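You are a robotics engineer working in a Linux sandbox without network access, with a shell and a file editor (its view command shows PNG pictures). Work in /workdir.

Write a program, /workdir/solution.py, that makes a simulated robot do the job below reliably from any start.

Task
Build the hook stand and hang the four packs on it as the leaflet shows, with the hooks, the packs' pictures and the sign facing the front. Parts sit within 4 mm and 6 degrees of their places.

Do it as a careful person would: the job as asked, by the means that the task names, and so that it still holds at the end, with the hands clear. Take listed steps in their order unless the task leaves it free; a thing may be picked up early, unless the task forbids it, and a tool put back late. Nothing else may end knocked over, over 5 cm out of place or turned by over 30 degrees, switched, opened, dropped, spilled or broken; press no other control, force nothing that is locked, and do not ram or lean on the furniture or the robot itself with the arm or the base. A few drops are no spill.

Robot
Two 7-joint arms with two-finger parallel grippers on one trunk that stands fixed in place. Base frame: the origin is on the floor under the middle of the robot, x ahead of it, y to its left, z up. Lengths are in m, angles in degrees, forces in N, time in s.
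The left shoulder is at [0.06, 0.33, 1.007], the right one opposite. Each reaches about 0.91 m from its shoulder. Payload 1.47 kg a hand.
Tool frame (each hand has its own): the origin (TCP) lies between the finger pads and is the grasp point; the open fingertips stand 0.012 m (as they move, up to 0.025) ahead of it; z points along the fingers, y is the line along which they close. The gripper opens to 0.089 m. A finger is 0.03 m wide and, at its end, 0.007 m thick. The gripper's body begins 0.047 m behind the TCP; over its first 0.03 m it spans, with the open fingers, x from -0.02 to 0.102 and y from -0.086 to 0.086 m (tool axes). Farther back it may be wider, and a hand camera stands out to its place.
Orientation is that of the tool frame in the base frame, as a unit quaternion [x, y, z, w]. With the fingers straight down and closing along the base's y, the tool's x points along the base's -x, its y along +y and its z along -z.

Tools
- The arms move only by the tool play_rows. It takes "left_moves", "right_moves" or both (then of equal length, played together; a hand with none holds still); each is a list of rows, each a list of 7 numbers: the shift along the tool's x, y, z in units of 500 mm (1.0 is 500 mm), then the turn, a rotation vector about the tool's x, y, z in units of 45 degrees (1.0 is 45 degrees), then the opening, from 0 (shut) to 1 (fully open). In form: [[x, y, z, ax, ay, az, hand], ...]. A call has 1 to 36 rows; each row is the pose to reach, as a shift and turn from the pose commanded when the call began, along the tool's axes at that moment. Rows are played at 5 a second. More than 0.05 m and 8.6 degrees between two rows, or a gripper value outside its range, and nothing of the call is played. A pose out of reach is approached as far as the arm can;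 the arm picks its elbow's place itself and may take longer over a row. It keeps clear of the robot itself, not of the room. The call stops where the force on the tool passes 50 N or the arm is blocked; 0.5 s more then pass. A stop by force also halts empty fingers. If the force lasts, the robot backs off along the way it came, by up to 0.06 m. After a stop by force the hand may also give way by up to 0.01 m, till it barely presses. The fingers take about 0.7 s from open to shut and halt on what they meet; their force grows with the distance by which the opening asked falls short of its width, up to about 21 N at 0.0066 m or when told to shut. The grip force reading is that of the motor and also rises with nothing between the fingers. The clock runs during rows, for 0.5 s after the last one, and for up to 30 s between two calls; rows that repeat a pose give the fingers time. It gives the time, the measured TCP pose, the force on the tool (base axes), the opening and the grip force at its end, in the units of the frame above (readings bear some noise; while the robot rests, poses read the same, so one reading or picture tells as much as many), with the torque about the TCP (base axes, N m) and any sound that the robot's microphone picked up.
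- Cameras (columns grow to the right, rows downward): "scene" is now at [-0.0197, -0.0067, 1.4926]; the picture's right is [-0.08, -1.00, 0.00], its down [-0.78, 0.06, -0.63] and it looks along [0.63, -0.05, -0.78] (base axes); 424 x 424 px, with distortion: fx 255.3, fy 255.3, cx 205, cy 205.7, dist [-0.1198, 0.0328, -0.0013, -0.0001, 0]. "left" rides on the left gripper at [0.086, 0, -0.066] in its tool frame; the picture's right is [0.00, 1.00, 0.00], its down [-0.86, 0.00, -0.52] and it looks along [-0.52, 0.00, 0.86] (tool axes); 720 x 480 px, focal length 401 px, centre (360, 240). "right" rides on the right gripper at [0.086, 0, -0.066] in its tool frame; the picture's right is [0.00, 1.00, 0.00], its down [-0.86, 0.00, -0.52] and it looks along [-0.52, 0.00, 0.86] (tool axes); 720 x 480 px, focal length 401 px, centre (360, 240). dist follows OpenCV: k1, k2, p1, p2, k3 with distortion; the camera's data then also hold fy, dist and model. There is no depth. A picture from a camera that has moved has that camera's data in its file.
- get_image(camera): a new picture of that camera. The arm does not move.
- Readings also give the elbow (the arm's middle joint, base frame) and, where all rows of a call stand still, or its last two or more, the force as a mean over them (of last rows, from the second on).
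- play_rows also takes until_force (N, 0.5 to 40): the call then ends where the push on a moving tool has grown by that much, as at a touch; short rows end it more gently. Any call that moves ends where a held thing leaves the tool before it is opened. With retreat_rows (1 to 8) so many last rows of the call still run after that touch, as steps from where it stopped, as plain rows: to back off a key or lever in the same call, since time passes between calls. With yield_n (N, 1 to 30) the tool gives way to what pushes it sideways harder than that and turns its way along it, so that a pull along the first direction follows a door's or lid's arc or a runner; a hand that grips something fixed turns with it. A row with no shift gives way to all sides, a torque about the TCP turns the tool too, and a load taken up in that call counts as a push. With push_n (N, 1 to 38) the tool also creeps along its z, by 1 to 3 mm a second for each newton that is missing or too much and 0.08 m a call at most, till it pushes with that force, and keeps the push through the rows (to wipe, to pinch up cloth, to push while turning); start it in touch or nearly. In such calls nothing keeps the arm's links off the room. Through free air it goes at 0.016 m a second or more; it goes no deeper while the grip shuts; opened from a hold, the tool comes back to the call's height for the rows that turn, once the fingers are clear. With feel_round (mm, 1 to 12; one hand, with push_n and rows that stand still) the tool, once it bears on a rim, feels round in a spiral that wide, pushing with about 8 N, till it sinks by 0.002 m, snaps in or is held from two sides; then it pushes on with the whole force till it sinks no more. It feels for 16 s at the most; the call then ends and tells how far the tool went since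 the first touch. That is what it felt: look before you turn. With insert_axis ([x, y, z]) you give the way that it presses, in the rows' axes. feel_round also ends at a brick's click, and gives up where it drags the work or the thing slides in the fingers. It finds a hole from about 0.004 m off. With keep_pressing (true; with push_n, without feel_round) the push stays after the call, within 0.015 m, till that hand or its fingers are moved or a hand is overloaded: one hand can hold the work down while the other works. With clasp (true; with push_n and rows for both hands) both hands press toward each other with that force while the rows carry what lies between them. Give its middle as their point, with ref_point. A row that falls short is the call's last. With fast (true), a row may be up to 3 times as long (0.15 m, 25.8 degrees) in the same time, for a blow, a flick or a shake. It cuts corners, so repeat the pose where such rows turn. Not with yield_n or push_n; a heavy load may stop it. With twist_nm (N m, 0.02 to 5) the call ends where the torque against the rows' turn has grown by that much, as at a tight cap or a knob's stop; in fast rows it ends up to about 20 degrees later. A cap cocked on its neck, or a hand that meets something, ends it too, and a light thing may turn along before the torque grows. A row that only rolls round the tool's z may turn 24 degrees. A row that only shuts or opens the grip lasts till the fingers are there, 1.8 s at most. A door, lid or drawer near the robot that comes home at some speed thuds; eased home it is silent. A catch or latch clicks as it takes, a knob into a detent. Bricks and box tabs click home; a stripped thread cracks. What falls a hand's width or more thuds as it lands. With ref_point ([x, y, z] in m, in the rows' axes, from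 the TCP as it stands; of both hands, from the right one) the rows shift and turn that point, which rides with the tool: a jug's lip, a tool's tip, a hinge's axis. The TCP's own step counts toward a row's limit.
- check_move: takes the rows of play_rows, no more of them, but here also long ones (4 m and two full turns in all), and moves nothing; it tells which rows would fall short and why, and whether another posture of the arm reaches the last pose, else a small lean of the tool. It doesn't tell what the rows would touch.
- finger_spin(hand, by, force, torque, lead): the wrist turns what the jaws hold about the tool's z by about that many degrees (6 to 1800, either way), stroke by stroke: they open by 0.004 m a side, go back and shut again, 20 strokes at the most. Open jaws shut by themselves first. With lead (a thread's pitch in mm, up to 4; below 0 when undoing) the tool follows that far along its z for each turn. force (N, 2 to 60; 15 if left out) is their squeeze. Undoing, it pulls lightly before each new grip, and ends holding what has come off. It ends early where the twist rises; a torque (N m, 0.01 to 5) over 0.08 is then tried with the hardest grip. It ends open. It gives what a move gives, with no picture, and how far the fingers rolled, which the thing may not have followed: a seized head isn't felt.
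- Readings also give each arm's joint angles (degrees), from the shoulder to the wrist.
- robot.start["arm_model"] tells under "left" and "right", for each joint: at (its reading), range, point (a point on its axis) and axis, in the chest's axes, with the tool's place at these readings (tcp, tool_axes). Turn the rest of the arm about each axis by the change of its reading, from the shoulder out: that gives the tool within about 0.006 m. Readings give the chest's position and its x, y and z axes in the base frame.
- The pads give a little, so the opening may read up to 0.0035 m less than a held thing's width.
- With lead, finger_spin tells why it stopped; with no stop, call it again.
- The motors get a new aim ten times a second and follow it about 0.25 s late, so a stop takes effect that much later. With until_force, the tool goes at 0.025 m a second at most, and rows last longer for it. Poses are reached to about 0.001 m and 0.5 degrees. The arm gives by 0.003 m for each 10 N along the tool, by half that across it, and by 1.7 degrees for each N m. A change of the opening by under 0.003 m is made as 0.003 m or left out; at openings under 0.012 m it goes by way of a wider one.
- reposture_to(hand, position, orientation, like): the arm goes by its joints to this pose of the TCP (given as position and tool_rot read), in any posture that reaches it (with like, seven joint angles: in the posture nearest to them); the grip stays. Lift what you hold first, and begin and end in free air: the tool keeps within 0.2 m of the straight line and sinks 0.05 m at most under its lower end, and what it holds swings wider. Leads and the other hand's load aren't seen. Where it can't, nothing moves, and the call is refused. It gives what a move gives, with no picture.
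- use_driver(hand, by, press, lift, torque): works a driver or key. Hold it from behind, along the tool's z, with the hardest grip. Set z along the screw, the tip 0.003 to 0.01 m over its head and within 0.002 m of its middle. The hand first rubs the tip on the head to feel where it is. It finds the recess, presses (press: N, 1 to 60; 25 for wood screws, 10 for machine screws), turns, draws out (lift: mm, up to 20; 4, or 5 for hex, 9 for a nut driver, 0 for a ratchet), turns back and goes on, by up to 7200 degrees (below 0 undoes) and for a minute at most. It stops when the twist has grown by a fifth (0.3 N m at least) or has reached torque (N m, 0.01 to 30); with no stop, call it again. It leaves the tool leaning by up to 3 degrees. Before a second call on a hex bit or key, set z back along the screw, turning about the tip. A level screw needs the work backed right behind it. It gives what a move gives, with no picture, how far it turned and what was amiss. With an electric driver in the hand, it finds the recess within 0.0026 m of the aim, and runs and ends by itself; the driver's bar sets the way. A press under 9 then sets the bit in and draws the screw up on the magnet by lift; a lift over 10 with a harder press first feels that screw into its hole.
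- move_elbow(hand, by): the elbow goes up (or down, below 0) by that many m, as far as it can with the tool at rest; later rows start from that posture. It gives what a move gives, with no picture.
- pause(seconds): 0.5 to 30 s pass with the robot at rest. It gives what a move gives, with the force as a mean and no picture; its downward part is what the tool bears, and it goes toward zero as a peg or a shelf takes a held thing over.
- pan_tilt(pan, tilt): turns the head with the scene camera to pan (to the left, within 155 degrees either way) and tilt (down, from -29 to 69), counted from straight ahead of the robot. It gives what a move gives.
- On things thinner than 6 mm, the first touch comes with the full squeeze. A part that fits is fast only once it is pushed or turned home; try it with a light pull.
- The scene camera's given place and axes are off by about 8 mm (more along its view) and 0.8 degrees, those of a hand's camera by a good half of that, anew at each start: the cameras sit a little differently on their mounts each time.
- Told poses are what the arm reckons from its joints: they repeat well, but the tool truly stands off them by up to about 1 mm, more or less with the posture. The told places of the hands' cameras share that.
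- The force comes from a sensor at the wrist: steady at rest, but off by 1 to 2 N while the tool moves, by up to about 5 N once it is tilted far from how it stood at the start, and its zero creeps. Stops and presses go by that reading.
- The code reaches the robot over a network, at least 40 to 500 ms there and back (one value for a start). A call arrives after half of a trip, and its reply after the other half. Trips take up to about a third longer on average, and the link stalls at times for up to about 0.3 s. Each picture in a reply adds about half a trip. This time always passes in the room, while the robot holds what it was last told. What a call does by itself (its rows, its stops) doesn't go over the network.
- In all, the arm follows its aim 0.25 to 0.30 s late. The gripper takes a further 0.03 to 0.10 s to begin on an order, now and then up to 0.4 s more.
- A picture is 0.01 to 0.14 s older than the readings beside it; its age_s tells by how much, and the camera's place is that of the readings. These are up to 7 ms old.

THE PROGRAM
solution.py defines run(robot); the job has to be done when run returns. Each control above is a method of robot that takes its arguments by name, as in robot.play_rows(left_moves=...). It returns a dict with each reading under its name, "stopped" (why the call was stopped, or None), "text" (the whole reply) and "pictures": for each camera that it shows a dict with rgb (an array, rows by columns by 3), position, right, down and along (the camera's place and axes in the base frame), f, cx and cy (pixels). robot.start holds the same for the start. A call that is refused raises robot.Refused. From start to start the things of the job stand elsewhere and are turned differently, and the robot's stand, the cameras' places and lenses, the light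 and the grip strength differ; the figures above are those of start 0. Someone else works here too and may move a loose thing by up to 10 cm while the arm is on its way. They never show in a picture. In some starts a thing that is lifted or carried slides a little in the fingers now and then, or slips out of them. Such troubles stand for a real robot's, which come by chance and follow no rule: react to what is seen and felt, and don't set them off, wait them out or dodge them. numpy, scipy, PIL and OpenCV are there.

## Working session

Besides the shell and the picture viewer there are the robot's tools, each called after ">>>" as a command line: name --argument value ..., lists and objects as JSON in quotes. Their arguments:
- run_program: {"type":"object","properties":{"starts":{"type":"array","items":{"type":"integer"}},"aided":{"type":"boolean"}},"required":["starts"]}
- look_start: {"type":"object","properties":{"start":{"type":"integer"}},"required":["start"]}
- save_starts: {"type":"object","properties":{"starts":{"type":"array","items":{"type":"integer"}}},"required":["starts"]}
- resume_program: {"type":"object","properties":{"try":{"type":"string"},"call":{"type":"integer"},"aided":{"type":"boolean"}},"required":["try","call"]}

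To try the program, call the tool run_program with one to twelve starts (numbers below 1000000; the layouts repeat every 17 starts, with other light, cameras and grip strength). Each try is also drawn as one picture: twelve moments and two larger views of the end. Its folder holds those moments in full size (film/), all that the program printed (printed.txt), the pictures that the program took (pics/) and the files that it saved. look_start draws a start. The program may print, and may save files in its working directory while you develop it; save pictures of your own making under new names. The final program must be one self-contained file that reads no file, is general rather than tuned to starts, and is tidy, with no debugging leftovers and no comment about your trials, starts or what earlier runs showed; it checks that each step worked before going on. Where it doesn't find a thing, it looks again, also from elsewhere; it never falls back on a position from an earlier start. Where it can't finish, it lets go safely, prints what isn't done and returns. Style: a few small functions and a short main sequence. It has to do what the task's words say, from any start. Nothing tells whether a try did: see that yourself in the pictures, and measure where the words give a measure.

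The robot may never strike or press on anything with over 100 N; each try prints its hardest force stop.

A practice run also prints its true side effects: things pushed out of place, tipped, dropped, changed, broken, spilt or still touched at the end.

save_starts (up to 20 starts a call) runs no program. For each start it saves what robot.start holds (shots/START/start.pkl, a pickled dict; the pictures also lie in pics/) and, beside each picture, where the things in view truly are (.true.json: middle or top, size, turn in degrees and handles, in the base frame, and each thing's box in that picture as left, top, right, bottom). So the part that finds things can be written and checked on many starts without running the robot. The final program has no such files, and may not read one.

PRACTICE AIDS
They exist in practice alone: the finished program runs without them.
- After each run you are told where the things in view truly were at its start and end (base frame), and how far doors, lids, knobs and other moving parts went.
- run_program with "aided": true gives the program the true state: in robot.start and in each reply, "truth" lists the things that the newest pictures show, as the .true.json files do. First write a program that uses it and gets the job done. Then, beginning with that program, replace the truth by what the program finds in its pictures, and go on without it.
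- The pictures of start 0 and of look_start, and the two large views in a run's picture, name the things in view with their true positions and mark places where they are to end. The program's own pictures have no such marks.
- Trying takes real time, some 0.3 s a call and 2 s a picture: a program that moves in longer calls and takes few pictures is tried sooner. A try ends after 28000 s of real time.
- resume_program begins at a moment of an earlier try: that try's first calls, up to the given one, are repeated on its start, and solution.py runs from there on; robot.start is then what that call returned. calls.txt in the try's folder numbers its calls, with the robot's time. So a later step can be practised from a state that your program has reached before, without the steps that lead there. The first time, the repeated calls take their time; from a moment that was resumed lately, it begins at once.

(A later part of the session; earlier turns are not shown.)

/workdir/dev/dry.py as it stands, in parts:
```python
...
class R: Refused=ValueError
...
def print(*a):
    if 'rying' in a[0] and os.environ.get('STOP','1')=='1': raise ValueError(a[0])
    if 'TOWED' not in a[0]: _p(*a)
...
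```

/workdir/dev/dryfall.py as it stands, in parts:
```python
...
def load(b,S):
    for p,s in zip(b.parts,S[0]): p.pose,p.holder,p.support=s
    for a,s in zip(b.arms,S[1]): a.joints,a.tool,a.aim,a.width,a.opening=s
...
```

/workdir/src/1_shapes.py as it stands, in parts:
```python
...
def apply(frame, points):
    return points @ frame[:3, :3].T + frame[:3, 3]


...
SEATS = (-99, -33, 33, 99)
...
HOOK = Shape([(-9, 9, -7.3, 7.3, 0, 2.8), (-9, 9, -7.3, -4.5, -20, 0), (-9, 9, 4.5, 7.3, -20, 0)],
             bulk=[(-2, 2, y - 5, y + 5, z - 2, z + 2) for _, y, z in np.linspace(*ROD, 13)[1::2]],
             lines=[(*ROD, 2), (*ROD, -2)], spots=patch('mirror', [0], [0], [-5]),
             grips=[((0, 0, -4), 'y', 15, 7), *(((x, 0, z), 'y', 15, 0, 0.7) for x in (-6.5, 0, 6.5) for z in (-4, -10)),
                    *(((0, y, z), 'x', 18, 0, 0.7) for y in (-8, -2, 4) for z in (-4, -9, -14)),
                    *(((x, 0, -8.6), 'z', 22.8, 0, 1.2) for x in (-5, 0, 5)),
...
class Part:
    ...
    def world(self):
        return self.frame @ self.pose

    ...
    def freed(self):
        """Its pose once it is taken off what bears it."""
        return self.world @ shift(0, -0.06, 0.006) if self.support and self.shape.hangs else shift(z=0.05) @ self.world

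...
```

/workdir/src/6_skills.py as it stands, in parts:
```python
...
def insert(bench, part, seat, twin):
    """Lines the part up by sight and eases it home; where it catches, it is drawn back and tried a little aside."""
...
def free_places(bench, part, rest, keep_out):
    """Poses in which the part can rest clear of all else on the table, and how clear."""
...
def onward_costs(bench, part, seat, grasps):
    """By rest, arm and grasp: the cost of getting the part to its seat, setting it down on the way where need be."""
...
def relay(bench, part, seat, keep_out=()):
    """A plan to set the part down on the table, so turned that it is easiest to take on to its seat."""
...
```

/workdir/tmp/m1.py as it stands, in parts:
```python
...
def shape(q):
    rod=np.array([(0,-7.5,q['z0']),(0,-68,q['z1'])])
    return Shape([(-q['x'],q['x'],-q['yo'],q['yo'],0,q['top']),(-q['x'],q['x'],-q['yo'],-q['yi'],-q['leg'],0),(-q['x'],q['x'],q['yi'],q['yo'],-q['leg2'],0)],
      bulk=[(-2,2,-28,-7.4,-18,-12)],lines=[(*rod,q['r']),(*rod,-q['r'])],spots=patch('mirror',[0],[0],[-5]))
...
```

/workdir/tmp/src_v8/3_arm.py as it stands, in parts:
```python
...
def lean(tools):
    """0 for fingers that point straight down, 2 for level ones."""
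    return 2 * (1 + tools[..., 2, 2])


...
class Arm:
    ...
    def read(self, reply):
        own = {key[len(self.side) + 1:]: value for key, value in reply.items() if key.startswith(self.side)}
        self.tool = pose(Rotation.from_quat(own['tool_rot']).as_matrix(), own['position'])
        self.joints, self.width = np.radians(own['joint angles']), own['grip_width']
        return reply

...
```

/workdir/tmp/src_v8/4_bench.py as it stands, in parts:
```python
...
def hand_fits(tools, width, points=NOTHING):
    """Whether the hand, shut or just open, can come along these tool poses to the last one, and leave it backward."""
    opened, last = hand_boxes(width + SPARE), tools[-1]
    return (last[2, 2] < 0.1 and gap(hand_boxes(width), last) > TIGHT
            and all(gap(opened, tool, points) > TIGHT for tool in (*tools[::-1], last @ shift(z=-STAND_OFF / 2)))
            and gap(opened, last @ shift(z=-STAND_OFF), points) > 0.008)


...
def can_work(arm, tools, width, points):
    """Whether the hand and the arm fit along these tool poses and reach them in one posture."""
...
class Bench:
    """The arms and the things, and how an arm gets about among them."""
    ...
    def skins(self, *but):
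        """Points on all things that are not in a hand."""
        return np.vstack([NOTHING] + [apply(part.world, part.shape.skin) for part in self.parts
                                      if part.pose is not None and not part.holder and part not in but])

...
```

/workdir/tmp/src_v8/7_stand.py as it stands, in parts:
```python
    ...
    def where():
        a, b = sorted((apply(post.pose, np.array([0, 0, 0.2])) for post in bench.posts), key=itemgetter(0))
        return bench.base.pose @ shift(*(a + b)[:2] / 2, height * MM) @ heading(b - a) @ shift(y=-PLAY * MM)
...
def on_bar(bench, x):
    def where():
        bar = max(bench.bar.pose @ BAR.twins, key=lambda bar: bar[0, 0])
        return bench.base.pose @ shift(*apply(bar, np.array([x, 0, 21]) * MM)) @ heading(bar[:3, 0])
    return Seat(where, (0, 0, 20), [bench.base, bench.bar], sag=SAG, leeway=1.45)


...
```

```bash
cd /workdir && cat src/3_arm.py src/4_bench.py; cat dev/dryfall.sh; cat tmp/w4.py
```

```text
# ---------------------------------------------------------------- moving

STAND_OFF = 0.055
HOPELESS = 7


def aimed(place, yaw, pitch=0):
    """A tool pose. At yaw 0 the camera is on the robot's side; pitch swings the fingers away from it."""
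    return shift(*place) @ turn('z', yaw) @ turn('y', 180 - pitch)


def lean(tools):
    """0 for fingers that point straight down, 2 for level ones."""
    return 2 * (1 + tools[..., 2, 2])


def between(start, end, step):
    """Poses on the straight way to end, about step apart."""
    length, angle = apart(start, end)
    move = inv(start) @ end
    shares = np.linspace(0, 1, min(int(max(length / step, angle / 6)) + 2, 37))[1:]
    return [start @ nudge(share * np.r_[move[:3, 3], rotvec(move)]) for share in shares]


def play(goals, **options):
    """Takes each arm through its list of tool poses; tells whether nothing stopped them."""
    robot = next(iter(goals)).robot
    reply = robot.play_rows(**{f'{arm.side}_moves': arm.rows(poses) for arm, poses in goals.items()}, **options)
    for arm, poses in goals.items():
        arm.read(reply)
        length, angle = apart(arm.tool, poses[-1])
        arm.aim = arm.tool if reply['stopped'] or length > 0.002 or angle > 1 else poses[-1]
    return not reply['stopped']


class Arm:
    def __init__(self, robot, side):
        self.robot, self.side, self.opening, self.weight = robot, side, OPEN, 0.0
        self.outward = 1 if side == 'left' else -1
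        self.rest = aimed((0.3, 0.55 * self.outward, 1.1), 180)
        start = self.read(robot.start)
        model, chest = start['arm_model'][side], pose(np.transpose(start['chest axes']), start['chest position'])
        self.first_joints, self.aim = np.radians(model['at']), self.tool
        self.first_tool = chest @ pose(Rotation.from_matrix(np.transpose(model['tool_axes'])).as_matrix(), model['tcp'])
        self.points, self.axes = apply(chest, np.array(model['point'])), model['axis'] @ chest[:3, :3].T
        self.axes /= norm(self.axes, axis=1, keepdims=True)
        self.low, self.high = np.radians(model['range']).T + [[0.1], [-0.1]]
        self.low[3] = np.radians(30)
        self.told_mount = self.mount = inv(self.tool) @ camera_pose(start['pictures'][side])

    def read(self, reply):
        own = {key[len(self.side) + 1:]: value for key, value in reply.items() if key.startswith(self.side)}
        self.tool = pose(Rotation.from_quat(own['tool_rot']).as_matrix(), own['position'])
        self.joints, self.width = np.radians(own['joint angles']), own['grip_width']
        return reply

    def is_at(self, goal):
        return np.less(apart(self.tool, goal), (0.005, 2)).all()

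    def forward(self, joints):
        """The tool's pose, and a point and the axis of each joint."""
        rotation, place = np.eye(3), np.zeros(3)
        points, axes = np.empty((7, 3)), np.empty((7, 3))
        for k, angle in enumerate(joints - self.first_joints):
            points[k], axes[k] = rotation @ self.points[k] + place, rotation @ self.axes[k]
            rotation = rotation @ cv2.Rodrigues(self.axes[k] * angle)[0]
            place = points[k] - rotation @ self.points[k]
        return pose(rotation, place) @ self.first_tool, points, axes

    def upright(self, goal):
        """Rough joint angles for a tool pose, with the elbow up."""
        joints = np.radians([0.0, 0, 0, 90, 0, 70, 0])
        wrists = np.array([apply(goal, np.array([0, 0, -0.25])), self.forward(joints)[1][4]]) - self.points[0]
        joints[0] = -np.diff(np.arctan2(wrists[:, 1], wrists[:, 0]))[0] * self.axes[0, 2]
        tool, _, axes = self.forward(joints)
        rest = inv(tool) @ goal
        joints[6] = np.arctan2(rest[1, 0] - rest[0, 1], rest[0, 0] + rest[1, 1]) * (axes[6] @ tool[:3, 2])
        return joints

    def solve(self, goal, joints=None):
        """Joint angles for a tool pose, away from their limits; None if it is out of reach."""
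        if norm(apply(goal, np.array([0, 0, -0.25])) - self.points[0]) > 0.72:
            return None
        joints = self.upright(goal) if joints is None else joints
        for step in range(40):
            tool, points, axes = self.forward(joints)
            miss = np.r_[goal[:3, 3] - tool[:3, 3], 0.3 * cv2.Rodrigues(goal[:3, :3] @ tool[:3, :3].T)[0].ravel()]
            if step > 12 and norm(miss) < 0.3 * MM:
                return joints
            slopes = np.c_[np.cross(axes, tool[:3, 3] - points), 0.3 * axes]
            pull = (np.clip(joints, self.low + 0.2, self.high - 0.2) - joints) * (np.arange(7) != 3)
            weights = 25.0 * (pull != 0)
            pull[2], weights[2] = -joints[2], 1
            weights *= 1e-3 if step < 12 else 1e-5
            damping = np.diag(weights + 1e-5 + 0.3 * miss @ miss)
            change = np.linalg.solve(slopes @ slopes.T + damping, slopes @ miss + weights * pull)
            joints = np.clip(joints + change, self.low, self.high)
        return None

    def strain(self, tools):
        """How awkward tool poses are: leaning, stretched out, or with the wrist rolled near its stop."""
        reach = tools[..., :3, 3] - 0.25 * tools[..., :3, 2] - self.points[0]
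        rolled = -(tools[..., :2, 0] * reach[..., :2]).sum(-1) / norm(reach[..., :2], axis=-1)
        stretch = np.interp(norm(reach, axis=-1), (0.15, 0.3, 0.62, 0.68, 0.7, 0.72), (1, 0, 0, 0.3, 0.8, HOPELESS))
        return lean(tools) + stretch + 2 * np.maximum(rolled - 0.8, 0)

    def swing(self, joints, splits=3):
        """Goes to a posture by the joints, in shorter swings if the robot refuses the whole one."""
        goal = self.forward(joints)[0]
        try:
            reply = self.read(self.robot.reposture_to(
                hand=self.side, position=goal[:3, 3].tolist(), like=np.degrees(joints).tolist(),
                orientation=Rotation.from_matrix(goal[:3, :3]).as_quat().tolist()))
        except self.robot.Refused as refusal:
            if not splits:
                raise Trouble(f'the {self.side} arm does not get there: {refusal}') from refusal
            for posture in ((self.joints + joints) / 2, joints):
                self.swing(posture, splits - 1)
            return
        self.aim = self.tool if reply['stopped'] else goal
        if reply['stopped']:
            raise Trouble(f'the {self.side} arm was {reply["stopped"]}')

    def rows(self, goals):
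        moves = [inv(self.aim) @ goal for goal in goals]
        return np.array([[*move[:3, 3] / 0.5, *np.degrees(rotvec(move)) / 45, self.opening / OPEN]
                         for move in moves]).tolist()

    def slide(self, goal, step=0.015, **options):
        """Goes to a tool pose along a straight line; tells whether nothing stopped it."""
        return play({self: between(self.aim, goal, step)}, **options)

    def back_off(self):
        self.slide(self.aim @ shift(z=-STAND_OFF))

    def grip(self, opening):
        self.opening = float(np.clip(opening, 0, OPEN))
        play({self: [self.aim] * 3})

    def weigh(self):
        """Comes to rest; gives how much more the hand bears than at the last rest (N)."""
        before, self.weight = self.weight, -self.read(self.robot.pause(seconds=0.5))[f'{self.side}_wrist_force'][2]
        return self.weight - before

    def look(self, parts):
        self.weigh()
        view = View(self, self.robot.get_image(camera=self.side)['pictures'][self.side], parts)
        self.tool = view.tool
        return view


FOREARM = as_boxes([(-60, 360, -95, 95, -60, 60)])
WRIST = as_boxes([(-55, 55, -55, 55, -300, -190)])
LEVERS = np.array([0.7, 0.6, 0.5, 0.4, 0.3, 0.3, 0.2])
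NOTHING = np.zeros((0, 3))
SPARE = 0.014
TIGHT = 0.0015

Plan = namedtuple('Plan', 'cost arm grasp seat twin')


def gap(boxes, frame, points=NOTHING):
    """How far the boxes, placed at frame, are from the points and the table, up to 5 cm."""
    local = apply(inv(frame), points)
    for axis in (2, 1, 0):
        local = local[(local[:, axis] > boxes[:, axis].min() - 0.05) & (local[:, axis] < boxes[:, axis].max() + 0.05)]
    lowest = (boxes * frame[2, :3, None]).min(2).sum(1).min() + frame[2, 3]
    return min(lowest - TABLE, box_distance(boxes, local).min(initial=0.05))


def hand_fits(tools, width, points=NOTHING):
    """Whether the hand, shut or just open, can come along these tool poses to the last one, and leave it backward."""
    opened, last = hand_boxes(width + SPARE), tools[-1]
    return (last[2, 2] < 0.1 and gap(hand_boxes(width), last) > TIGHT
            and all(gap(opened, tool, points) > TIGHT for tool in (*tools[::-1], last @ shift(z=-STAND_OFF / 2)))
            and gap(opened, last @ shift(z=-STAND_OFF), points) > 0.008)


def limb(arm, joints):
    """The boxes of the wrist and the forearm, so posed, each set with its frame."""
    tool, places, axes = arm.forward(joints)
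    along = axes[4] * arm.outward
    return [(WRIST, tool), (FOREARM, pose(np.c_[along, axes[5], np.cross(along, axes[5])], places[4]))]


def can_work(arm, tools, width, points):
    """Whether the hand and the arm fit along these tool poses and reach them in one posture."""
    if not hand_fits(tools, width, points):
        return False
    joints = None
    for tool in (tools[-1] @ shift(z=-STAND_OFF), *tools):
        before, joints = joints, arm.solve(tool)
        if joints is None or (before is not None and abs(joints - before).max() > 0.8):
            return False
        if min(gap(boxes, frame, points) for boxes, frame in limb(arm, joints)) < 0.012:
            return False
    return True


class Bench:
    """The arms and the things, and how an arm gets about among them."""

    def __init__(self, robot):
        self.arms = Arm(robot, 'left'), Arm(robot, 'right')
        self.leaflet, self.base, self.board = Part('leaflet', LEAFLET), Part('base', BASE), Part('board', BOARD)
        self.bar, self.sign = Part('cross bar', BAR), Part('sign', SIGN)
        self.posts = [Part(f'post {k + 1}', POST) for k in range(2)]
        self.hooks = [Part(f'hook {k + 1}', HOOK) for k in range(4)]
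        self.packs = [Part(f'{colour} pack', pack_shape(colour)) for colour in PACKS]
        self.todo = [*self.posts, self.bar, *self.hooks, *self.packs, self.sign]
        self.parts = [self.base, self.board, *self.todo, self.leaflet]
        self.just_located = False

    def other(self, arm):
        return self.arms[arm is self.arms[0]]

    def load(self, arm):
        return [part for part in self.parts if part.holder is arm]

    def stand(self):
        """The base and what it bears."""
        return [part for part in self.parts if self.base in (part, part.support)]

    def nearer(self, point):
        """The free arm that is nearer to the point."""
        return min(self.arms, key=lambda arm: norm(arm.points[0] - point) + 9 * len(self.load(arm)))

    def skins(self, *but):
        """Points on all things that are not in a hand."""
        return np.vstack([NOTHING] + [apply(part.world, part.shape.skin) for part in self.parts
                                      if part.pose is not None and not part.holder and part not in but])

    def solids(self, arm, joints):
        """The boxes of the arm, so posed, and of its load, each set with its frame."""
        (_, tool), _ = links = limb(arm, joints)
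        loads = [(part.shape.boxes, tool @ part.pose) for part in self.load(arm)]
        return [(hand_boxes(arm.width), tool), *links, *loads]

    def obstacles(self, arm):
        """Points on all things and, with room to spare, round the other arm."""
        other = self.other(arm)
        return np.vstack([self.skins()] + [apply(frame, box_skin(box + (-0.04, 0.04), 0.025))
                                           for boxes, frame in self.solids(other, other.joints) for box in boxes])

    def room(self, arm, joints, points):
        return min(gap(boxes, frame, points) for boxes, frame in self.solids(arm, joints))

    def is_clear(self, arm, points, margin, start, end):
        """Whether a swing keeps the margin from the points, or is nearer only while it leaves or nears a tight end."""
        length = abs(end - start) @ LEVERS + 1e-6
        first, last = (self.room(arm, joints, points) - 0.003 for joints in (start, end))
        done = 0
        while done < length:
            room = self.room(arm, start + (end - start) * done / length, points)
            if room < min(margin, first + 0.05 * done, last + 0.05 * (length - done)):
                return False
            done += max(room, 0.008)
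        return True

    def route(self, arm, joints):
        """Postures that lead to the given one. Ways grow up and back from both ends till two can be joined."""
        points, random = self.obstacles(arm), np.random.default_rng(0)
        outs, ins = [[arm.joints]], [[joints]]
        for count in range(300):
            margin = np.interp(count, (40, 150), (0.025, 0.012))
            is_clear = partial(self.is_clear, arm, points, margin)
            if is_clear(outs[-1][-1], ins[-1][-1]):
                path = outs[-1] + ins[-1][::-1]
                for k in range(len(path) - 2, 0, -1):
                    if is_clear(path[k - 1], path[k + 1]):
                        del path[k]
                return path[1:]
            for ways in (outs, ins):
                tools = np.array([arm.forward(way[-1])[0] for way in ways])
                toward = random.normal(tools[0, :3, 3] + (-0.05, 0, 0.25), min(0.02 * count, 0.3)) - tools[:, :3, 3]
                k = norm(toward, axis=1).argmin()
                via = arm.solve(shift(*0.05 * toward[k] / norm(toward[k])) @ tools[k], ways[k][-1])
                if via is not None and self.room(arm, via, points) > 0.6 * margin and is_clear(ways[k][-1], via):
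                    ways.append(ways[k] + [via])
        raise Trouble(f'the {arm.side} arm has no clear way')

    def go(self, arm, goal):
        joints = arm.solve(goal)
        if joints is None:
            raise Trouble(f'the {arm.side} arm does not reach')
        if not arm.is_at(goal):
            for posture in self.route(arm, joints):
                arm.swing(posture)

    def park(self, arm):
        self.go(arm, arm.rest)

    def make_way(self, arm):
        if not self.load(self.other(arm)):
            self.park(self.other(arm))

    def travel(self, arm, goal):
        self.make_way(arm)
        self.go(arm, goal)

    def on_table(self, points, margin=0.03):
        """Which points are within the table, which stands in front of the leaflet."""
        local = apply(inv(self.leaflet.pose), points)
        return (abs(local[..., 0]) < 0.69 - margin) & (abs(local[..., 1] + 0.255) < 0.355 - margin)

    def plan(self, part, seats):
        """The handiest way to carry the part to one of the seats, which are all level alike; None if there is none."""
        start, points = part.world, self.skins(part)
        arms = [part.holder] if part.holder else self.arms
        grasps = [part.grasp._replace(tool=inv(part.pose))] if part.holder else [
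            grasp for grasp in part.shape.grasps if (grasp.is_square or not part.support)
            and hand_fits([start @ grasp.entry], grasp.width)]
        grasps = list(filter(seats[0].admits, grasps))
        if not grasps:
            return None
        tools, entries, _, costs, _ = map(np.array, zip(*grasps))
        goals = list(product(seats, part.shape.twins))
        picks, puts = start @ entries, np.array([seat.at(0) @ twin @ tools for seat, twin in goals])
        hovers = np.array([seat.at(seat.hover) @ twin @ tools for seat, twin in goals])
        costs = costs + [[seat.cost] for seat, _ in goals] - 0.04 * (picks[..., :3, 0] * puts[..., :3, 0]).sum(-1)
        totals = np.array([costs + arm.strain(picks) * (not part.holder)
                           + np.maximum(arm.strain(hovers), arm.strain(puts)) for arm in arms])

        @lru_cache(maxsize=None)
        def can_pick(a, g):
            return part.holder or can_work(arms[a], [part.freed @ entries[g], picks[g]], grasps[g].width, points)

        for _ in range(4000):
            a, s, g = np.unravel_index(totals.argmin(), totals.shape)
            if totals[a, s, g] > HOPELESS:
                break
            if not can_pick(a, g):
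                totals[a, :, g] = np.inf
            elif can_work(arms[a], [hovers[s, g], puts[s, g]], grasps[g].width - 0.004, points):
                return Plan(totals[a, s, g], arms[a], grasps[g], *goals[s])
            totals[a, s, g] = np.inf
        return None

    def inspect(self, arm, point, distance, suits=lambda sight: True):
        """A picture of the point from the handiest line of sight that suits; None if the camera gets to none."""
        self.make_way(arm)
        points, options = self.obstacles(arm), []
        aim = apply(arm.mount, distance * np.array([0, -0.1, 1]))
        for yaw, pitch in product(range(0, 360, 20), (-20, 0, 20, 40)):
            tool = aimed(point, yaw, pitch) @ shift(*-aim)
            if suits((point - (tool @ arm.mount)[:3, 3]) / distance):
                options.append((arm.strain(tool) + 0.002 * apart(tool, arm.tool)[1], tool))
        for _, tool in sorted(options, key=lambda option: option[0]):
            joints = arm.solve(tool)
            if joints is not None and self.room(arm, joints, points) > 0.025:
                self.travel(arm, tool)
                return arm.look(self.parts)
        return None

    def look_about(self, arm, point, distance, steep=0.0):
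        """Pictures of the point, each from another side."""
        sights = []
        while view := self.inspect(arm, point, distance, lambda sight: sight[2] < -steep and all(
                norm(sight - before) > 0.6 for before in sights)):
            sights.append((point - view.camera[:3, 3]) / distance)
            yield view
cd /workdir; K=$1; N=$2; shift 2; echo "$@" | tr ' ' '\n' | OMP_NUM_THREADS=1 xargs -P2 -I{} sh -c "python3 dev/dryfall.py {} $K $N > tmp/df{} 2>&1"
for i in "$@"; do cat tmp/df$i; done | sort -s -k2,4
import sys; sys.path.insert(0,"."); from solution import *
G=[g for g in HOOK.grasps if g.is_square]
def rest(y,x): T=turn('x',x)@turn('y',y); return shift(z=TABLE-apply(T,HOOK.skin)[:,2].min())@T
deg=lambda T:int(round(np.degrees(np.arccos(-T[2,2]))))
us=lambda r:np.array([g.cost/2+lean(r@g.tool) if hand_fits([r@g.tool],g.width) else np.inf for g in G])
for i,L in ((1,[(30,6),(35,6),(20,6)]),(3,[(0,-55),(0,-60),(0,-110),(120,8),(125,0),(130,0),(120,-20)]),(4,[(0,-55)])):
  for l in L:
   for h in (0,.008):
    r=shift(z=h)@rest(*l); s=us(HOOK.rests[i])+us(r); o=np.argsort(s)[:3]
    print(i,l,h,np.isfinite(s).sum(),[(round(G[k].width*1000),round(float(G[k].cost),1),deg(HOOK.rests[i]@G[k].tool),deg(r@G[k].tool)) for k in o if np.isfinite(s[k])])
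```

```bash
cd /workdir && cat dev/dryfall.py; cat dev/mk.sh; cat dev/inject.py; cat tmp/inject.txt; cat dev/dry.sh
```

```text
exec(open('/workdir/dev/dry.py').read().split("if __name__")[0])
i=int(sys.argv[1]); KINDS=sys.argv[2].split(','); REP=int(sys.argv[3]); rng=np.random.default_rng(i); _place=place; DONE=set()
def save(b): return [(p.pose,p.holder,p.support) for p in b.parts],[(a.joints,a.tool,a.aim,a.width,a.opening) for a in b.arms]
def load(b,S):
    for p,s in zip(b.parts,S[0]): p.pose,p.holder,p.support=s
    for a,s in zip(b.arms,S[1]): a.joints,a.tool,a.aim,a.width,a.opening=s
def locate(b,p):
    if p.shape is HOOK and not p.support:
        W=p.pose; r=max(p.shape.rests[:1] if W[2,2]>.55 else p.shape.rests[1:3] if abs(W[2,0])>.6 else p.shape.rests,key=lambda r:r[2,:3]@W[2,:3]); M=W@inv(r)
        T=turn('z',np.degrees(np.arctan2(M[1,0]-M[0,1],M[0,0]+M[1,1])))@r; p.pose=shift(*(p.middle-apply(T,p.shape.middle))[:2])@T; LOG.append('>%d'%[k for k,q in enumerate(p.shape.rests) if q is r][0])
def place(b,p,seat):
    kind=[k for k in('post','bar','hook','pack','sign') if k in p.name][0]
    if kind in KINDS and kind not in DONE and (kind in('bar','sign') or rng.random()<.5 or sum(kind in q.name for q in b.todo)==1):
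        DONE.add(kind); S=save(b); a0,a1=p.middle,apply(seat.at(0),p.shape.middle)
        for r,rest in list(enumerate(p.shape.rests))*REP:
            for _ in range(999):
                xy=(a0+(a1-a0)*rng.random()+rng.normal(0,.05,3))[:2]; yaw=rng.integers(360); T=turn('z',yaw)@rest; T=shift(*(xy-apply(T,p.shape.middle)[:2]))@T
                for q in(b.base,b.board):
                    if box_distance(q.shape.boxes[:1],apply(inv(q.pose),np.array([[*xy,TABLE+.001]])))[0]<0: T=shift(z=q.shape.boxes[0,2,1]+.0002)@T
                sk=apply(T,p.shape.skin)
                if b.on_table(sk,0).all() and all(box_distance(q.shape.boxes,apply(inv(q.world),sk)).min()>0 for q in b.parts if q is not p): break
            p.settle(T); LOG.clear(); t=time.time()
            try: _place(b,p,seat); res='ok'
            except Exception as e: res='FAIL '+str(e)[14:50]; pickle.dump(dict(parts=[(p.name,p.pose,p.holder and p.holder.side,p.support and p.support.name,p.grasp and tuple(p.grasp)) for p in b.parts],arms=[(a.joints,a.tool,a.width,a.opening) for a in b.arms]),open(f'/workdir/tmp/state{i}{kind}{r}.pkl','wb'))
            _p(i,kind,'rest',r,np.int32(xy*1000),yaw,''.join(LOG).replace('.','').replace('sss','').replace(p.name.split()[0][:4]+':',''),res,'%.0fs'%(time.time()-t),flush=True); load(b,S)
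        if DONE==set(KINDS): sys.exit()
    _place(b,p,seat)
r=R(); r.start=pickle.load(open(f'/workdir/shots/{i}/start.pkl','rb')); TR=truth(i); run(r)
cd /workdir && cat src/[1-9]*.py dev/wrap.py > solution.py && python3 -c "import solution"


# ======== drop injection
DROPPED = set(); RNG = np.random.default_rng(int(time.time())); KINDS = open('/workdir/tmp/inject.txt').read().split()
def go(self, arm, goal):
    joints = arm.solve(goal)
    if joints is None: raise Trouble(f'the {arm.side} arm does not reach')
    if arm.is_at(goal): return
    way = self.route(arm, joints)
    for p in self.load(arm):
        if p.name not in DROPPED and any(k.replace('_', ' ') in p.name for k in KINDS):
            DROPPED.add(p.name); Q = [arm.joints] + way; L = np.cumsum([0] + [abs(b - a) @ LEVERS for a, b in zip(Q, Q[1:])]); u = RNG.random(); s = u * L[-1]
            for q, l in zip(way, L[1:]):
                if l < s: arm.swing(q)
            arm.swing(np.array([np.interp(s, L, c) for c in np.array(Q).T]))
            o = arm.opening; arm.grip(arm.width + .005); arm.robot.pause(seconds=1); arm.grip(o)
            print('DROP', p.name, '%.2f' % u, p.middle * 1000)
            raise Trouble('injected drop')
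    for q in way: arm.swing(q)
Bench.go = go
_place = place
def place(b, p, seat):
    if any(s in FAILED for s in seat.supports): return
    try: _place(b, p, seat); print('PLACED', p.name)
    except Trouble as t:
        print('FAILED', p.name, t); FAILED.append(p)
        if p.holder or p.shape in (POST, BAR): raise
FAILED = []; LIMIT[0] = 3000
post_1 bar hook pack
cd /workdir; rm -f tmp/a.png tmp/dd*; echo "$@" | tr ' ' '\n' | OMP_NUM_THREADS=1 xargs -P2 -I{} sh -c 'python3 dev/dry.py {} > tmp/dd{} 2>&1'
for i in "$@"; do cat tmp/dd$i; done
python3 -c "
import cv2,sys,numpy as np
T=[cv2.imread(f'tmp/dry{i}.png') for i in sys.argv[1:]]; w=2 if len(T)<5 else 3
while len(T)%w: T.append(T[0]*0)
cv2.imwrite('tmp/a.png',np.vstack([np.hstack(T[i:i+w]) for i in range(0,len(T),w)]))" "$@"
```

```bash
cd /workdir && cat src/5_survey.py
```

```text
# ---------------------------------------------------------------- finding the things

SEEN, SURE = 0.45, 0.6
LOOKOUTS = (((0.40, 0.22, 1.12), 10, 0), ((0.50, 0.04, 1.05), 90, 0),
            ((0.64, 0.12, 1.05), 180, -25), ((0.55, 0.25, 1.05), -90, 0))


def look_round(bench, arm, aside=0.0):
    """Pictures from above all things, on the arm's side of the table."""
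    views = []
    for (x, y, z), yaw, pitch in LOOKOUTS:
        bench.travel(arm, aimed((x, (y + aside) * arm.outward, z), yaw * arm.outward, pitch))
        views.append(arm.look(bench.parts))
    return views


def find_upright(part, views, together=True):
    """Searches the pictures for a thing that stands on the table, those with most of its colour first."""
    best = 0, None
    for view in sorted(views, key=lambda view: -view.colours[int(part.shape.spots[0, 6])].sum()):
        others = [other for other in views if together and other is not view]
        score = search(part, [*others, view], [shift(z=TABLE)], around((0.62, 0), (0.35, 0.75)))
        best = max(best, (score, part.pose), key=lambda found: found[0])
        if score > SURE:
            break
    part.pose = best[1]
    return best[0] > SEEN


def sight_pads(arm, views):
    """Finds how the camera sits on the hand from where it sees the pads; gives the slack for later fits."""
    pads, found = Part('pads', PADS, np.eye(4), arm), []
    slack = {pads: FIXED, arm: MOUNTED}
    for offset in product((0, 0.008, -0.008), repeat=3):
        arm.mount = arm.told_mount @ shift(*offset)
        fit(slack, views, FAR)
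        found.append((agreement(pads, views, len(views)) - np.dot(apart(arm.mount, arm.told_mount), (3, 0.1)), arm.mount))
    arm.mount = best_first(found)[0][1]
    return slack


def survey(bench):
    """Finds all things, and how each camera sits on its hand."""
    views, slack = [], {}
    for arm in bench.arms:
        views += look_round(bench, arm)
        arm.grey = np.median(views[-2].image[:300], axis=(0, 1))
        slack.update(sight_pads(arm, views[-4:]))
    for part in (bench.base, bench.board, bench.sign, bench.bar, *bench.packs):
        if not find_upright(part, views, part is not bench.base):
            views += [view for arm in bench.arms for view in look_round(bench, arm, 0.2)]
            if not find_upright(part, views[-8:], False):
                raise Lost(f'the {part.name} is not to be seen')
        slack[part] = ON_TABLE
        fit(slack, views, FAR if part is bench.base else NEAR)
    fit({**slack, **dict.fromkeys(views, SWAYING)}, views, MEDIUM)
    for part in (bench.sign, *bench.packs):
        best_fit(part, views, UNMOVED, [part.pose, part.pose @ turn('z', 180)])
    stock = [shift(x, 0.06, 0.012) for x in (0.045, -0.045)] \
        + [shift(x, -0.015, 0.05) @ SAG for x in (0.072, 0.024, -0.024, -0.072)]
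    for part, place in zip(bench.posts + bench.hooks, stock):
        part.pose, part.support = place, bench.board


def find_leaflet(bench, arm):
    for y in (-0.1, 0.1, -0.3):
        bench.travel(arm, aimed((0.52, y, 1.08), 5, 40))
        view = arm.look(bench.parts)
        if search(bench.leaflet, [view], [shift(z=TABLE) @ turn('z', -90)], around((0.95, y), (0.25, 0.4)), 12) > 0.5:
            return view
        bench.leaflet.pose = None
    raise Lost('the leaflet is not to be seen')


def read_leaflet(bench):
    """The packs from left to right, as the leaflet's view from above shows them."""
    arm, leaflet = bench.arms[1], bench.leaflet
    first = find_leaflet(bench, arm)
    marks = MM * np.array([[on_leaflet(152.5 + 0.3 * seat + right, up) for right in range(-7, 8) for up in range(-92, -81)]
                           for seat in SEATS])
    for distance in (0.3, 0.38):
        bench.travel(arm, aimed(apply(leaflet.pose, marks.mean((0, 1))), 5, 35) @ shift(*-apply(arm.mount, np.array([0, 0, distance]))))
        view = arm.look(bench.parts)
        fit({leaflet: ON_TABLE}, [first, view], (12, 8, 5, 3))
        rows, columns, _ = view.lookup(apply(view.carrier(leaflet) @ leaflet.pose, marks))
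        shares = np.array([view.colours[int(pack.shape.spots[0, 6]), rows, columns].mean(1) for pack in bench.packs])
        order = max(permutations(range(4)), key=lambda order: shares[order, range(4)].sum())
        if (shares[order, range(4)] > 0.05).sum() >= 3:
            return [bench.packs[k] for k in order]
    raise Trouble('the leaflet cannot be read')


def refit(part, views):
    """Brings the pose of a part at rest up to date; tells whether the pictures show it there.

    A larger correction has to be borne out by a good share of its edges.
    """
    before = part.pose
    tight, loose = (SEATED, SEATED) if part.support else (UNMOVED, ON_TABLE)
    best = 0, before
    for slack, radii, share, enough in (tight, NEAR, 0, SEEN), (loose, NEAR, 0.12, SURE), (loose, FAR, 0.12, SURE):
        if views and best[0] < 0.8:
            part.pose = before
            fit({part: slack}, views, radii)
            if (score := agreement(part, views, share)) > max(enough, best[0] + 0.1):
                best = score, part.pose
    part.pose = best[1]
    return best[0] > 0


def slips(part, directions):
    """Poses of a held part: as it was gripped, slid on between the pads in one of the directions, or turned."""
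    slides = [shift(*way * direction @ part.holder.tool[:3, :3] * (1, 0, 1))
              for way, direction in product(np.arange(0, 0.03, 0.002), directions)]
    turns = [nudge(np.radians([0, 0, 0, 0, angle, 0]), about) for angle in (2, -2, 4, -4, 7, -7, 10, -10, 14, -14)
             for about in (pivot(part), apply(part.pose, part.shape.middle))]
    return [inv(part.grasp.tool), *(slides + turns) @ part.pose]


def track(part, views, directions):
    """Brings the pose of a held part up to date, taking a slip only on good evidence; tells whether it is seen."""
    before = part.pose
    share = 0.8 * sum(len(view.model_edges(part, view.parts)[0]) for view in views) / len(part.shape.edges)
    best = best_fit(part, views, GRIPPED if views[0].arm is part.holder else SLID, [before]), part.pose
    if best[0] < 0.85:
        best = max(best, (best_fit(part, views, SLID, [before], share), part.pose), key=itemgetter(0))
    while best[0] < 0.85 and (score := best_fit(part, views, SLID, slips(part, directions), share)) > best[0] + 0.1:
        best = score, part.pose
    part.pose = best[1] if best[0] > SEEN else before
    return best[0] > SEEN


def close_views(bench, part):
    """Two near pictures of the part, from different sides."""
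    views = islice(bench.look_about(bench.nearer(part.middle), part.middle, 0.15 + 0.6 * part.shape.size), 2)
    return [aligned(view, [other for other in others(part, view) if not other.holder and other.support is not part])
            for view in views]


def check_perch(bench, hook, views):
    """Sees whether the hook has landed on a rib, with more pictures unless the given ones rule it out."""
    seated = hook.pose
    in_doubt = agreement(hook, views) < best_fit(hook, views, SEATED, seated @ PERCHES) + 0.05
    hook.pose = seated
    if in_doubt:
        best_fit(hook, views + close_views(bench, hook), SEATED, [seated, *seated @ PERCHES])


def look_closely(bench, part, starts):
    """How well near pictures show the part at one of the poses, or lying about there."""
    views = close_views(bench, part)
    if not views:
        return 0
    near, rests = part.middle, part.shape.rests
    found = [(best_fit(part, views, FALLEN if len(rests) > 1 else ON_TABLE, starts, 0.5), part.pose)]
    if found[0][0] < 0.8 and near[2] < TABLE + 0.12:
        found.append((search(part, views[::-1], rests, around(near, 0.03 + part.shape.size / 2)), part.pose))
    score, part.pose = max(found, key=itemgetter(0))
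    for borne in bench.parts:
        if borne.support is part and score > SEEN:
            refit(borne, views)
    return score


def wide_views(bench, near):
    """Pictures of the table round a place, each thrice over, and then of all of it."""
    arm = bench.nearer(near)
    for view in islice(bench.look_about(arm, np.array([*near[:2], TABLE]), 0.42, 0.8), 2):
        yield from [view] * 3
    for arm, aside in product((arm, bench.other(arm)), (0, 0.2)):
        yield from look_round(bench, arm, aside)


def locate(bench, part):
    """Finds the part again: about where it was or just below, else nearby, else anywhere on the table."""
    def untried(places):
        return bench.on_table(places, 0) & (sum(around(place, 0.05)(places) for place in tried[-3:]) == 0)

    before, support, near, tried = part.world, part.support, part.middle, []
    height = apply(before, part.shape.skin)[:, 2].min() - TABLE
    starts = [shift(z=-fall) @ before for fall in np.arange(0, np.clip(height, MM, 0.08), 0.003)]
    if support:
        starts += between(before @ inv(part.freed) @ before, part.freed, 0.003)
    if support and part.shape is HOOK:
        starts += list(before @ PERCHES)
    for arm in bench.arms:
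        if not bench.load(arm):
            arm.grip(OPEN)
    part.settle(before)
    best = look_closely(bench, part, starts), part.pose
    views = islice(wide_views(bench, near), 2 if best[0] > SEEN else None)
    while best[0] < SURE and (view := next(views, None)):
        if search(part, [view], part.shape.rests, untried) > 0.35:
            tried.append(apply(part.pose, part.shape.spots[0, :3]))
            if (score := look_closely(bench, part, [part.pose])) > best[0] + 0.05:
                best = score, part.pose
    part.pose = best[1]
    if best[0] < SEEN:
        part.settle(before, support)
        raise Lost(f'the {part.name} is not to be seen')
```

```bash
cd /workdir && ls tmp/state*hook3.pkl; cat dev/dry.py | head -60; cat > tmp/w5.py <<'E'
import sys; sys.path.insert(0,"."); from solution import *
G=[g for g in HOOK.grasps if g.is_square]
us=lambda r:np.array([g.cost+lean(r@g.tool) if hand_fits([r@g.tool],g.width) else np.inf for g in G])
U=np.array([us(r) for r in HOOK.stops])
np.set_printoptions(precision=1,suppress=True,linewidth=200)
print(np.array([[ (a+b).min() for b in U] for a in U]))
print(np.array([[ np.isfinite(a+b).sum() for b in U] for a in U]))
E
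OMP_NUM_THREADS=1 timeout 300 python3 tmp/w5.py
```

```text
tmp/state11hook3.pkl
tmp/state1hook3.pkl
tmp/state3hook3.pkl
tmp/state4hook3.pkl
tmp/state9hook3.pkl
import pickle,sys,time,glob,os
exec(''.join(open(f).read() for f in sorted(glob.glob('/workdir/src/[1-9]*.py'))))
np.set_printoptions(suppress=True,precision=0,linewidth=200)
N={'base':'stand base','board':'parts board','cross bar':'cross bar','sign':'offer sign','red pack':'hair tie pack','green pack':'dental floss pack','yellow pack':'plaster pack','purple pack':'lip balm pack','leaflet':'leaflet'}
def truth(i):
    if i<9:
        T={t['name']:t for r in pickle.load(open(f'/workdir/runs/007_start{i}/survey.pkl','rb')) for t in r['truth']}
    else:
        d=[d for d in sorted(glob.glob(f'/workdir/runs/*_start{i}')) if glob.glob(d+'/v0*.pkl')][0]
        T={t['name']:t for f in sorted(glob.glob(d+'/v*.pkl'))[:10] for t in pickle.load(open(f,'rb'))['truth']}
    return {k:shift(*T[v]['centre'][:2],TABLE)@turn('z',T[v]['yaw']) for k,v in N.items()}
class R: Refused=ValueError
LOG=[]
def swing(s,q): s.joints=q; s.tool=s.aim=s.forward(q)[0]; LOG.append('.')
Arm.swing=swing
def play(goals,**o):
    for a,g in goals.items():
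        q=a.solve(g[-1],a.joints)
        if q is None: LOG.append('UNREACH')
        else: a.joints=q
        a.tool=a.aim=g[-1]; a.width=max(a.opening,W[0])
    return True
W=[0]
Arm.look=lambda s,p:type('V',(),dict(camera=s.tool@s.mount))
Arm.weigh=lambda s:0; check_perch=lambda *a:False; aligned=lambda v,k:v
confirm=refit=track=locate=lambda *a,**k:True; fit=lambda *a:0; search=lambda *a,**k:1; six=terr=lambda *a:''
_reach=reach_for
def reach_for(b,a,p,g):
    W[0]=g.width; T=p.world@g.entry; LOG.append(' %s:%s%.0f'%(p.name.split()[0][:4],a.side[0],np.degrees(np.arccos(min(-T[2,2],1))))+('@%.0f'%(g.tool[0,3]*1000) if p.shape in(BAR,SIGN) else '')); _reach(b,a,p,g)
_sv=side_view
def side_view(*a):
    r=_sv(*a); LOG.append('s' if r else 'NOSIDE'); return r
_pt=plan_towing
def plan_towing(b):
    l,t=_pt(b); LOG.append(' TOW%.1f'%remoteness(outer_reaches(b),b.base.pose)); return l,t
_route=Bench.route
def route(b,a,q):
    try: return _route(b,a,q)
    except Trouble:
        P=b.obstacles(a); _p('NOWAY',np.degrees(a.joints),np.degrees(q),a.tool[:3,3]*1000,a.forward(q)[0][:3,3]*1000,[[round(gap(*s,P)*1000) for s in b.solids(a,j)] for j in (a.joints,q)]); raise
Bench.route=route
def survey(b):
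    B[:]=[b]
    for p in b.parts: p.pose=TR.get(p.name)
    for p,T in zip(b.posts+b.hooks,[shift(x,.06,.012) for x in(.045,-.045)]+[shift(x,-.015,.05)@turn('x',2) for x in(.072,.024,-.024,-.072)]): p.pose,p.support=T,b.board
    B.append(outer_reaches(b))
read_leaflet=lambda b:[b.packs[k] for k in(0,2,1,3)]
B=[]; _p=print
def print(*a):
    if 'rying' in a[0] and os.environ.get('STOP','1')=='1': raise ValueError(a[0])
    if 'TOWED' not in a[0]: _p(*a)
def draw(b,i):
    im=np.full((300,560,3),235,'u1'); L=b.leaflet.pose[:3,3]; px=lambda P:np.int32(np.c_[280-(P[:,1]-L[1])*400,290-(P[:,0]-.3)*400])
    cv2.polylines(im,[px(np.array([(L[0]-.61,L[1]-.7),(L[0]-.61,L[1]+.7)])),px(np.array([(L[0],L[1]-.31),(L[0]-.12,L[1]-.31),(L[0]-.12,L[1]+.31),(L[0],L[1]+.31)]))],False,(0,0,0))
    for a in b.arms: cv2.circle(im,tuple(map(int,px(a.points[:1])[0])),int(.68*400),(200,200,200))
    C=dict(base=(160,130,0),board=(70,130,200),cross=(0,0,0),sign=(0,180,255),red=(0,0,255),green=(0,160,0),yellow=(0,220,220),purple=(200,0,140),post=(90,90,90),hook=(90,90,90))
    for p in b.parts[:-1]:
        c=C[p.name.split()[0]]
        for u in px(apply(p.world,p.shape.skin)): cv2.circle(im,tuple(map(int,u)),1,c,-1)
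    for p in [p for p in b.parts[:-1] if p.name in TR]: cv2.polylines(im,[cv2.convexHull(px(apply(TR[p.name],p.shape.skin)))],True,C[p.name.split()[0]])
[[0.  4.2 4.2 inf 3.4 0.2 0.2 inf inf 2. ]
 [4.2 1.7 inf inf inf 2.  inf 2.5 inf inf]
 [4.2 inf 1.7 inf inf inf 2.  inf 2.5 inf]
 [inf inf inf 1.4 3.7 inf inf 2.1 2.1 inf]
 [3.4 inf inf 3.7 1.6 3.7 3.7 5.6 5.6 1.7]
 [0.2 2.  inf inf 3.7 0.  0.6 2.9 inf 2.2]
 [0.2 inf 2.  inf 3.7 0.6 0.  inf 2.9 2.2]
 [inf 2.5 inf 2.1 5.6 2.9 inf 2.8 2.8 5.8]
 [inf inf 2.5 2.1 5.6 inf 2.9 2.8 2.8 5.8]
 [2.  inf inf inf 1.7 2.2 2.2 5.8 5.8 1.4]]
[[259   3   3   0   3 234 234   0   0  62]
 [  3  58   0   0   0  17   0  39   0   0]
 [  3   0  58   0   0   0  17   0  39   0]
 [  0   0   0 169   1   0   0  68  68   0]
 [  3   0   0   1 289   3   3  15  15 259]
 [234  17   0   0   3 277 229   6   0  65]
 [234   0  17   0   3 229 277   0   6  65]
 [  0  39   0  68  15   6   0 160  80  12]
 [  0   0  39  68  15   0   6  80 160  12]
 [ 62   0   0   0 259  65  65  12  12 388]]
```

```bash
cd /workdir && cat tmp/df3 tmp/df9 | grep 'rest 3'; ls -la tmp/df3 src/1_shapes.py; cat dev/off.py | head -40
```

```text
3 hook rest 3 [771 234] 187  FAIL no grasp takes the hook 3 toward its 10s
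3 hook rest 3 [608 225] 199  FAIL no grasp takes the hook 3 toward its 24s
9 hook rest 3 [571  73] 317  FAIL no grasp takes the hook 4 toward its 22s
9 hook rest 3 [532  49] 10  FAIL no grasp takes the hook 4 toward its 13s
-rw-r--r-- 1 agent agent 15628 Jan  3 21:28 src/1_shapes.py
-rw-r--r-- 1 agent agent   500 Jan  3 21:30 tmp/df3
import pickle,sys,time,re,glob
sys.path.insert(0,'/workdir')
import solution as S
from solution import *
class R: pass
def rundir(run): return f'/workdir/runs/{run[:-1]}' if run[-1]=='/' else sorted(glob.glob(f'/workdir/runs/{run}*'))[0]
def state(run,n):
    d=rundir(run); i=int(re.search(r'start(\d+)',d).group(1))
    r=R(); r.start=pickle.load(open(f'/workdir/shots/{i%17}/start.pkl','rb')); b=Bench(r)
    return b,view(b,run,n)
def view(b,run,n,poses=True):
    d=rundir(run)
    D=pickle.load(open(f'{d}/v{n:03d}.pkl','rb')); A={a.side:a for a in b.arms}; P={p.name:p for p in b.parts}
    a=A[D['side']]; a.width,a.mount,a.told_mount,a.grey=D['width'],D['mount'],D['told_mount'],D['grey']
    if poses:
        for name,T,h,s in D['parts']: P[name].pose,P[name].holder,P[name].support=T,A.get(h),P.get(s)
    v=View(a,D['picture'],b.parts); a.tool=a.aim=v.tool; v.n=n; S.TRUTH[:]=D['truth']; q=a.solve(a.tool)
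    if q is not None: a.joints=q
    return v
def hits(v,p,box,s=3):
    im=cv2.resize(np.uint8(v.image)[...,::-1],None,fx=s,fy=s,interpolation=cv2.INTER_CUBIC); P,Nn=v.model_edges(p,v.parts)
    ok=abs(v.edge_offsets(P,Nn,2.5))<np.maximum(1.3,.5*MM*v.focal/P[:,2]); U=v.pixels(P)
    for u,o in zip(U,ok): cv2.circle(im,tuple(int(round(a)) for a in (u+.5)*s-.5),2,(0,255,0) if o else (0,0,255),-1)
    c=(U.min(0)+U.max(0))/2*s
    return cv2.getRectSubPix(im,box,tuple(c))[::-1,::-1]
```

```bash
cd /workdir && cat > tmp/w6.py <<'E'
exec(open('/workdir/dev/dry.py').read().split("if __name__")[0])
np.set_printoptions(precision=2)
i=int(sys.argv[1]); r=R(); r.start=pickle.load(open(f'/workdir/shots/{i}/start.pkl','rb')); b=Bench(r)
S=pickle.load(open(f'/workdir/tmp/state{i}hook3.pkl','rb')); P={p.name:p for p in b.parts}; A={a.side:a for a in b.arms}
for n,T,h,s,g in S['parts']: P[n].pose,P[n].holder,P[n].support=T,A.get(h),P.get(s)
for a,s in zip(b.arms,S['arms']): a.joints,a.tool,a.width,a.opening=s
p=[h for h in b.hooks if not h.support][0]; _p(p.name,p.holder,p.world)
seat=on_bar(b,SEATS[b.hooks.index(p)])
grasps=[g for g in HOOK.grasps if g.is_square]
O=onward_costs(b,p,seat,grasps); _p(O.min((1,2)))
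pts=b.skins(p)
ok=[(a.side,g) for a in b.arms for g in grasps if can_work(a,[p.freed@g.entry,p.world@g.entry],g.width,pts)]
_p(len(ok))
for k,rest in enumerate(HOOK.stops):
    pl,c=free_places(b,p,rest,()); _p(k,len(pl),sum(hand_fits([rest@g.tool],g.width) for _,g in ok))
E
OMP_NUM_THREADS=1 timeout 300 python3 tmp/w6.py 9
```

```text
hook 4 None [[-0.98 -0.17 -0.03  0.53]
 [-0.17  0.97  0.19  0.08]
 [-0.    0.19 -0.98  0.75]
 [ 0.    0.    0.    1.  ]]
[0.01 3.17 3.17 7.17 4.43 0.16 0.16 4.04 4.04 2.98]
0
0 2563 0
1 2650 0
2 2406 0
3 2535 0
4 3073 0
5 2598 0
6 2454 0
7 2624 0
8 2394 0
9 2747 0
```

```bash
cd /workdir && sed -i '/^for k,rest in enumerate/,$d' tmp/w6.py && cat >> tmp/w6.py <<'E'
_p(sum(hand_fits([p.world@g.entry],g.width) for g in grasps), sum(hand_fits([p.world@g.entry],g.width,pts) for g in grasps))
_p(sorted((round(float(norm((apply(q.world,q.shape.skin)-p.middle)[:,:2],axis=1).min()),3),q.name) for q in b.parts if q is not p)[:5])
_p(apply(p.world,p.shape.skin)[:,2].min())
E
for i in 9 3 1 11; do OMP_NUM_THREADS=1 timeout 300 python3 tmp/w6.py $i; done
```

```text
hook 4 None [[-0.98 -0.17 -0.03  0.53]
 [-0.17  0.97  0.19  0.08]
 [-0.    0.19 -0.98  0.75]
 [ 0.    0.    0.    1.  ]]
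[0.01 3.17 3.17 7.17 4.43 0.16 0.16 4.04 4.04 2.98]
0
248 0
[(0.002, 'base'), (0.024, 'cross bar'), (0.025, 'hook 3'), (0.07, 'post 1'), (0.165, 'sign')]
0.7476
hook 3 None [[ 0.95  0.32  0.06  0.62]
 [ 0.33 -0.93 -0.18  0.2 ]
 [-0.    0.19 -0.98  0.74]
 [ 0.    0.    0.    1.  ]]
[0.01 3.17 3.17 7.17 4.43 0.16 0.16 4.04 4.04 2.98]
57
169 57
[(0.033, 'board'), (0.05, 'hook 1'), (0.071, 'hook 2'), (0.12, 'base'), (0.155, 'hook 4')]
0.74
hook 3 None [[-0.9  -0.43 -0.08  0.58]
 [-0.44  0.88  0.17  0.19]
 [-0.    0.19 -0.98  0.75]
 [ 0.    0.    0.    1.  ]]
[0.09 3.17 3.49 7.17 4.51 0.16 0.48 4.04 4.36 3.06]
0
248 0
[(0.002, 'base'), (0.002, 'hook 2'), (0.041, 'cross bar'), (0.066, 'hook 1'), (0.104, 'post 2')]
0.7476
hook 1 None [[-0.67  0.73  0.14  0.66]
 [ 0.74  0.66  0.13  0.07]
 [-0.    0.19 -0.98  0.75]
 [ 0.    0.    0.    1.  ]]
[0.16 3.19 3.27 7.19 4.58 0.18 0.26 4.06 4.14 3.12]
0
248 0
[(0.002, 'base'), (0.014, 'cross bar'), (0.03, 'post 2'), (0.121, 'board'), (0.167, 'leaflet')]
0.7476
```

```bash
cd /workdir && cat >> tmp/w6.py <<'E'
for k,rest in enumerate(HOOK.stops):
    pl,c=free_places(b,p,rest,()); _p(k,len(pl),sum(hand_fits([rest@g.tool],g.width) for _,g in ok))
_p([(a,round(g.width*1000),int(np.degrees(np.arccos(-(p.world@g.tool)[2,2])))) for a,g in ok])
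E
OMP_NUM_THREADS=1 timeout 300 python3 tmp/w6.py 3
```

```text
hook 3 None [[ 0.95  0.32  0.06  0.62]
 [ 0.33 -0.93 -0.18  0.2 ]
 [-0.    0.19 -0.98  0.74]
 [ 0.    0.    0.    1.  ]]
[0.01 3.17 3.17 7.17 4.43 0.16 0.16 4.04 4.04 2.98]
57
169 57
[(0.033, 'board'), (0.05, 'hook 1'), (0.071, 'hook 2'), (0.12, 'base'), (0.155, 'hook 4')]
0.74
0 2231 0
1 2353 0
2 2165 0
3 2194 57
4 2979 0
5 2230 0
6 2214 0
7 2287 46
8 2172 46
9 2398 0
[('left', 18, 10), ('left', 18, 10), ('left', 18, 21), ('left', 18, 21), ('left', 18, 30), ('left', 18, 30), ('left', 18, 8), ('left', 18, 8), ('left', 18, 0), ('left', 18, 0), ('left', 18, 10), ('left', 18, 10), ('left', 18, 21), ('left', 18, 21), ('left', 18, 30), ('left', 18, 30), ('left', 18, 40), ('left', 18, 40), ('left', 18, 50), ('left', 18, 8), ('left', 18, 8), ('left', 18, 0), ('left', 18, 0), ('left', 18, 0), ('left', 18, 0), ('left', 18, 10), ('left', 18, 10), ('left', 18, 21), ('left', 18, 21), ('left', 18, 30), ('left', 18, 30), ('left', 18, 19), ('left', 18, 19), ('left', 18, 8), ('left', 18, 8), ('left', 18, 0), ('left', 18, 0), ('left', 4, 8), ('left', 4, 8), ('left', 4, 0), ('left', 4, 0), ('left', 4, 19), ('left', 4, 19), ('left', 4, 8), ('left', 4, 8), ('left', 4, 0), ('left', 4, 0), ('left', 4, 39), ('left', 4, 39), ('left', 4, 29), ('left', 4, 29), ('left', 4, 19), ('left', 4, 19), ('left', 4, 39), ('left', 4, 39), ('left', 4, 29), ('left', 4, 29)]
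```

```bash
cd /workdir && sed -i '/^for k,rest in enumerate/,$d' tmp/w6.py && cat >> tmp/w6.py <<'E'
_pl=Bench.plan
def pl(b,p,s):
    t=time.time(); r=_pl(b,p,s); _p('plan',s[0].where()[2,:3],r and r.cost,time.time()-t); return r
Bench.plan=pl
_p(relay(b,p,seat).cost)
E
OMP_NUM_THREADS=1 timeout 300 python3 tmp/w6.py 3 2>&1 | tail -14
```

```text
plan [-0.5   0.1   0.86] None 0.19722557067871094
plan [ 0.   -0.82  0.57] None 0.20203542709350586
plan [-0.99  0.1   0.  ] None 0.22112536430358887
plan [0.99 0.1  0.  ] None 0.2211911678314209
plan [-0.77  0.   -0.64] None 4.966536521911621
plan [ 0.77  0.   -0.64] None 4.664539337158203
plan [ 0. -1.  0.] None 0.2236316204071045
plan [-0.    0.19 -0.98] None 6.135801792144775
Traceback (most recent call last):
  File "/workdir/tmp/w6.py", line 21, in <module>
    _p(relay(b,p,seat).cost)
       ~~~~~^^^^^^^^^^
  File "<string>", line 1370, in relay
Trouble: no grasp takes the hook 3 toward its place
```

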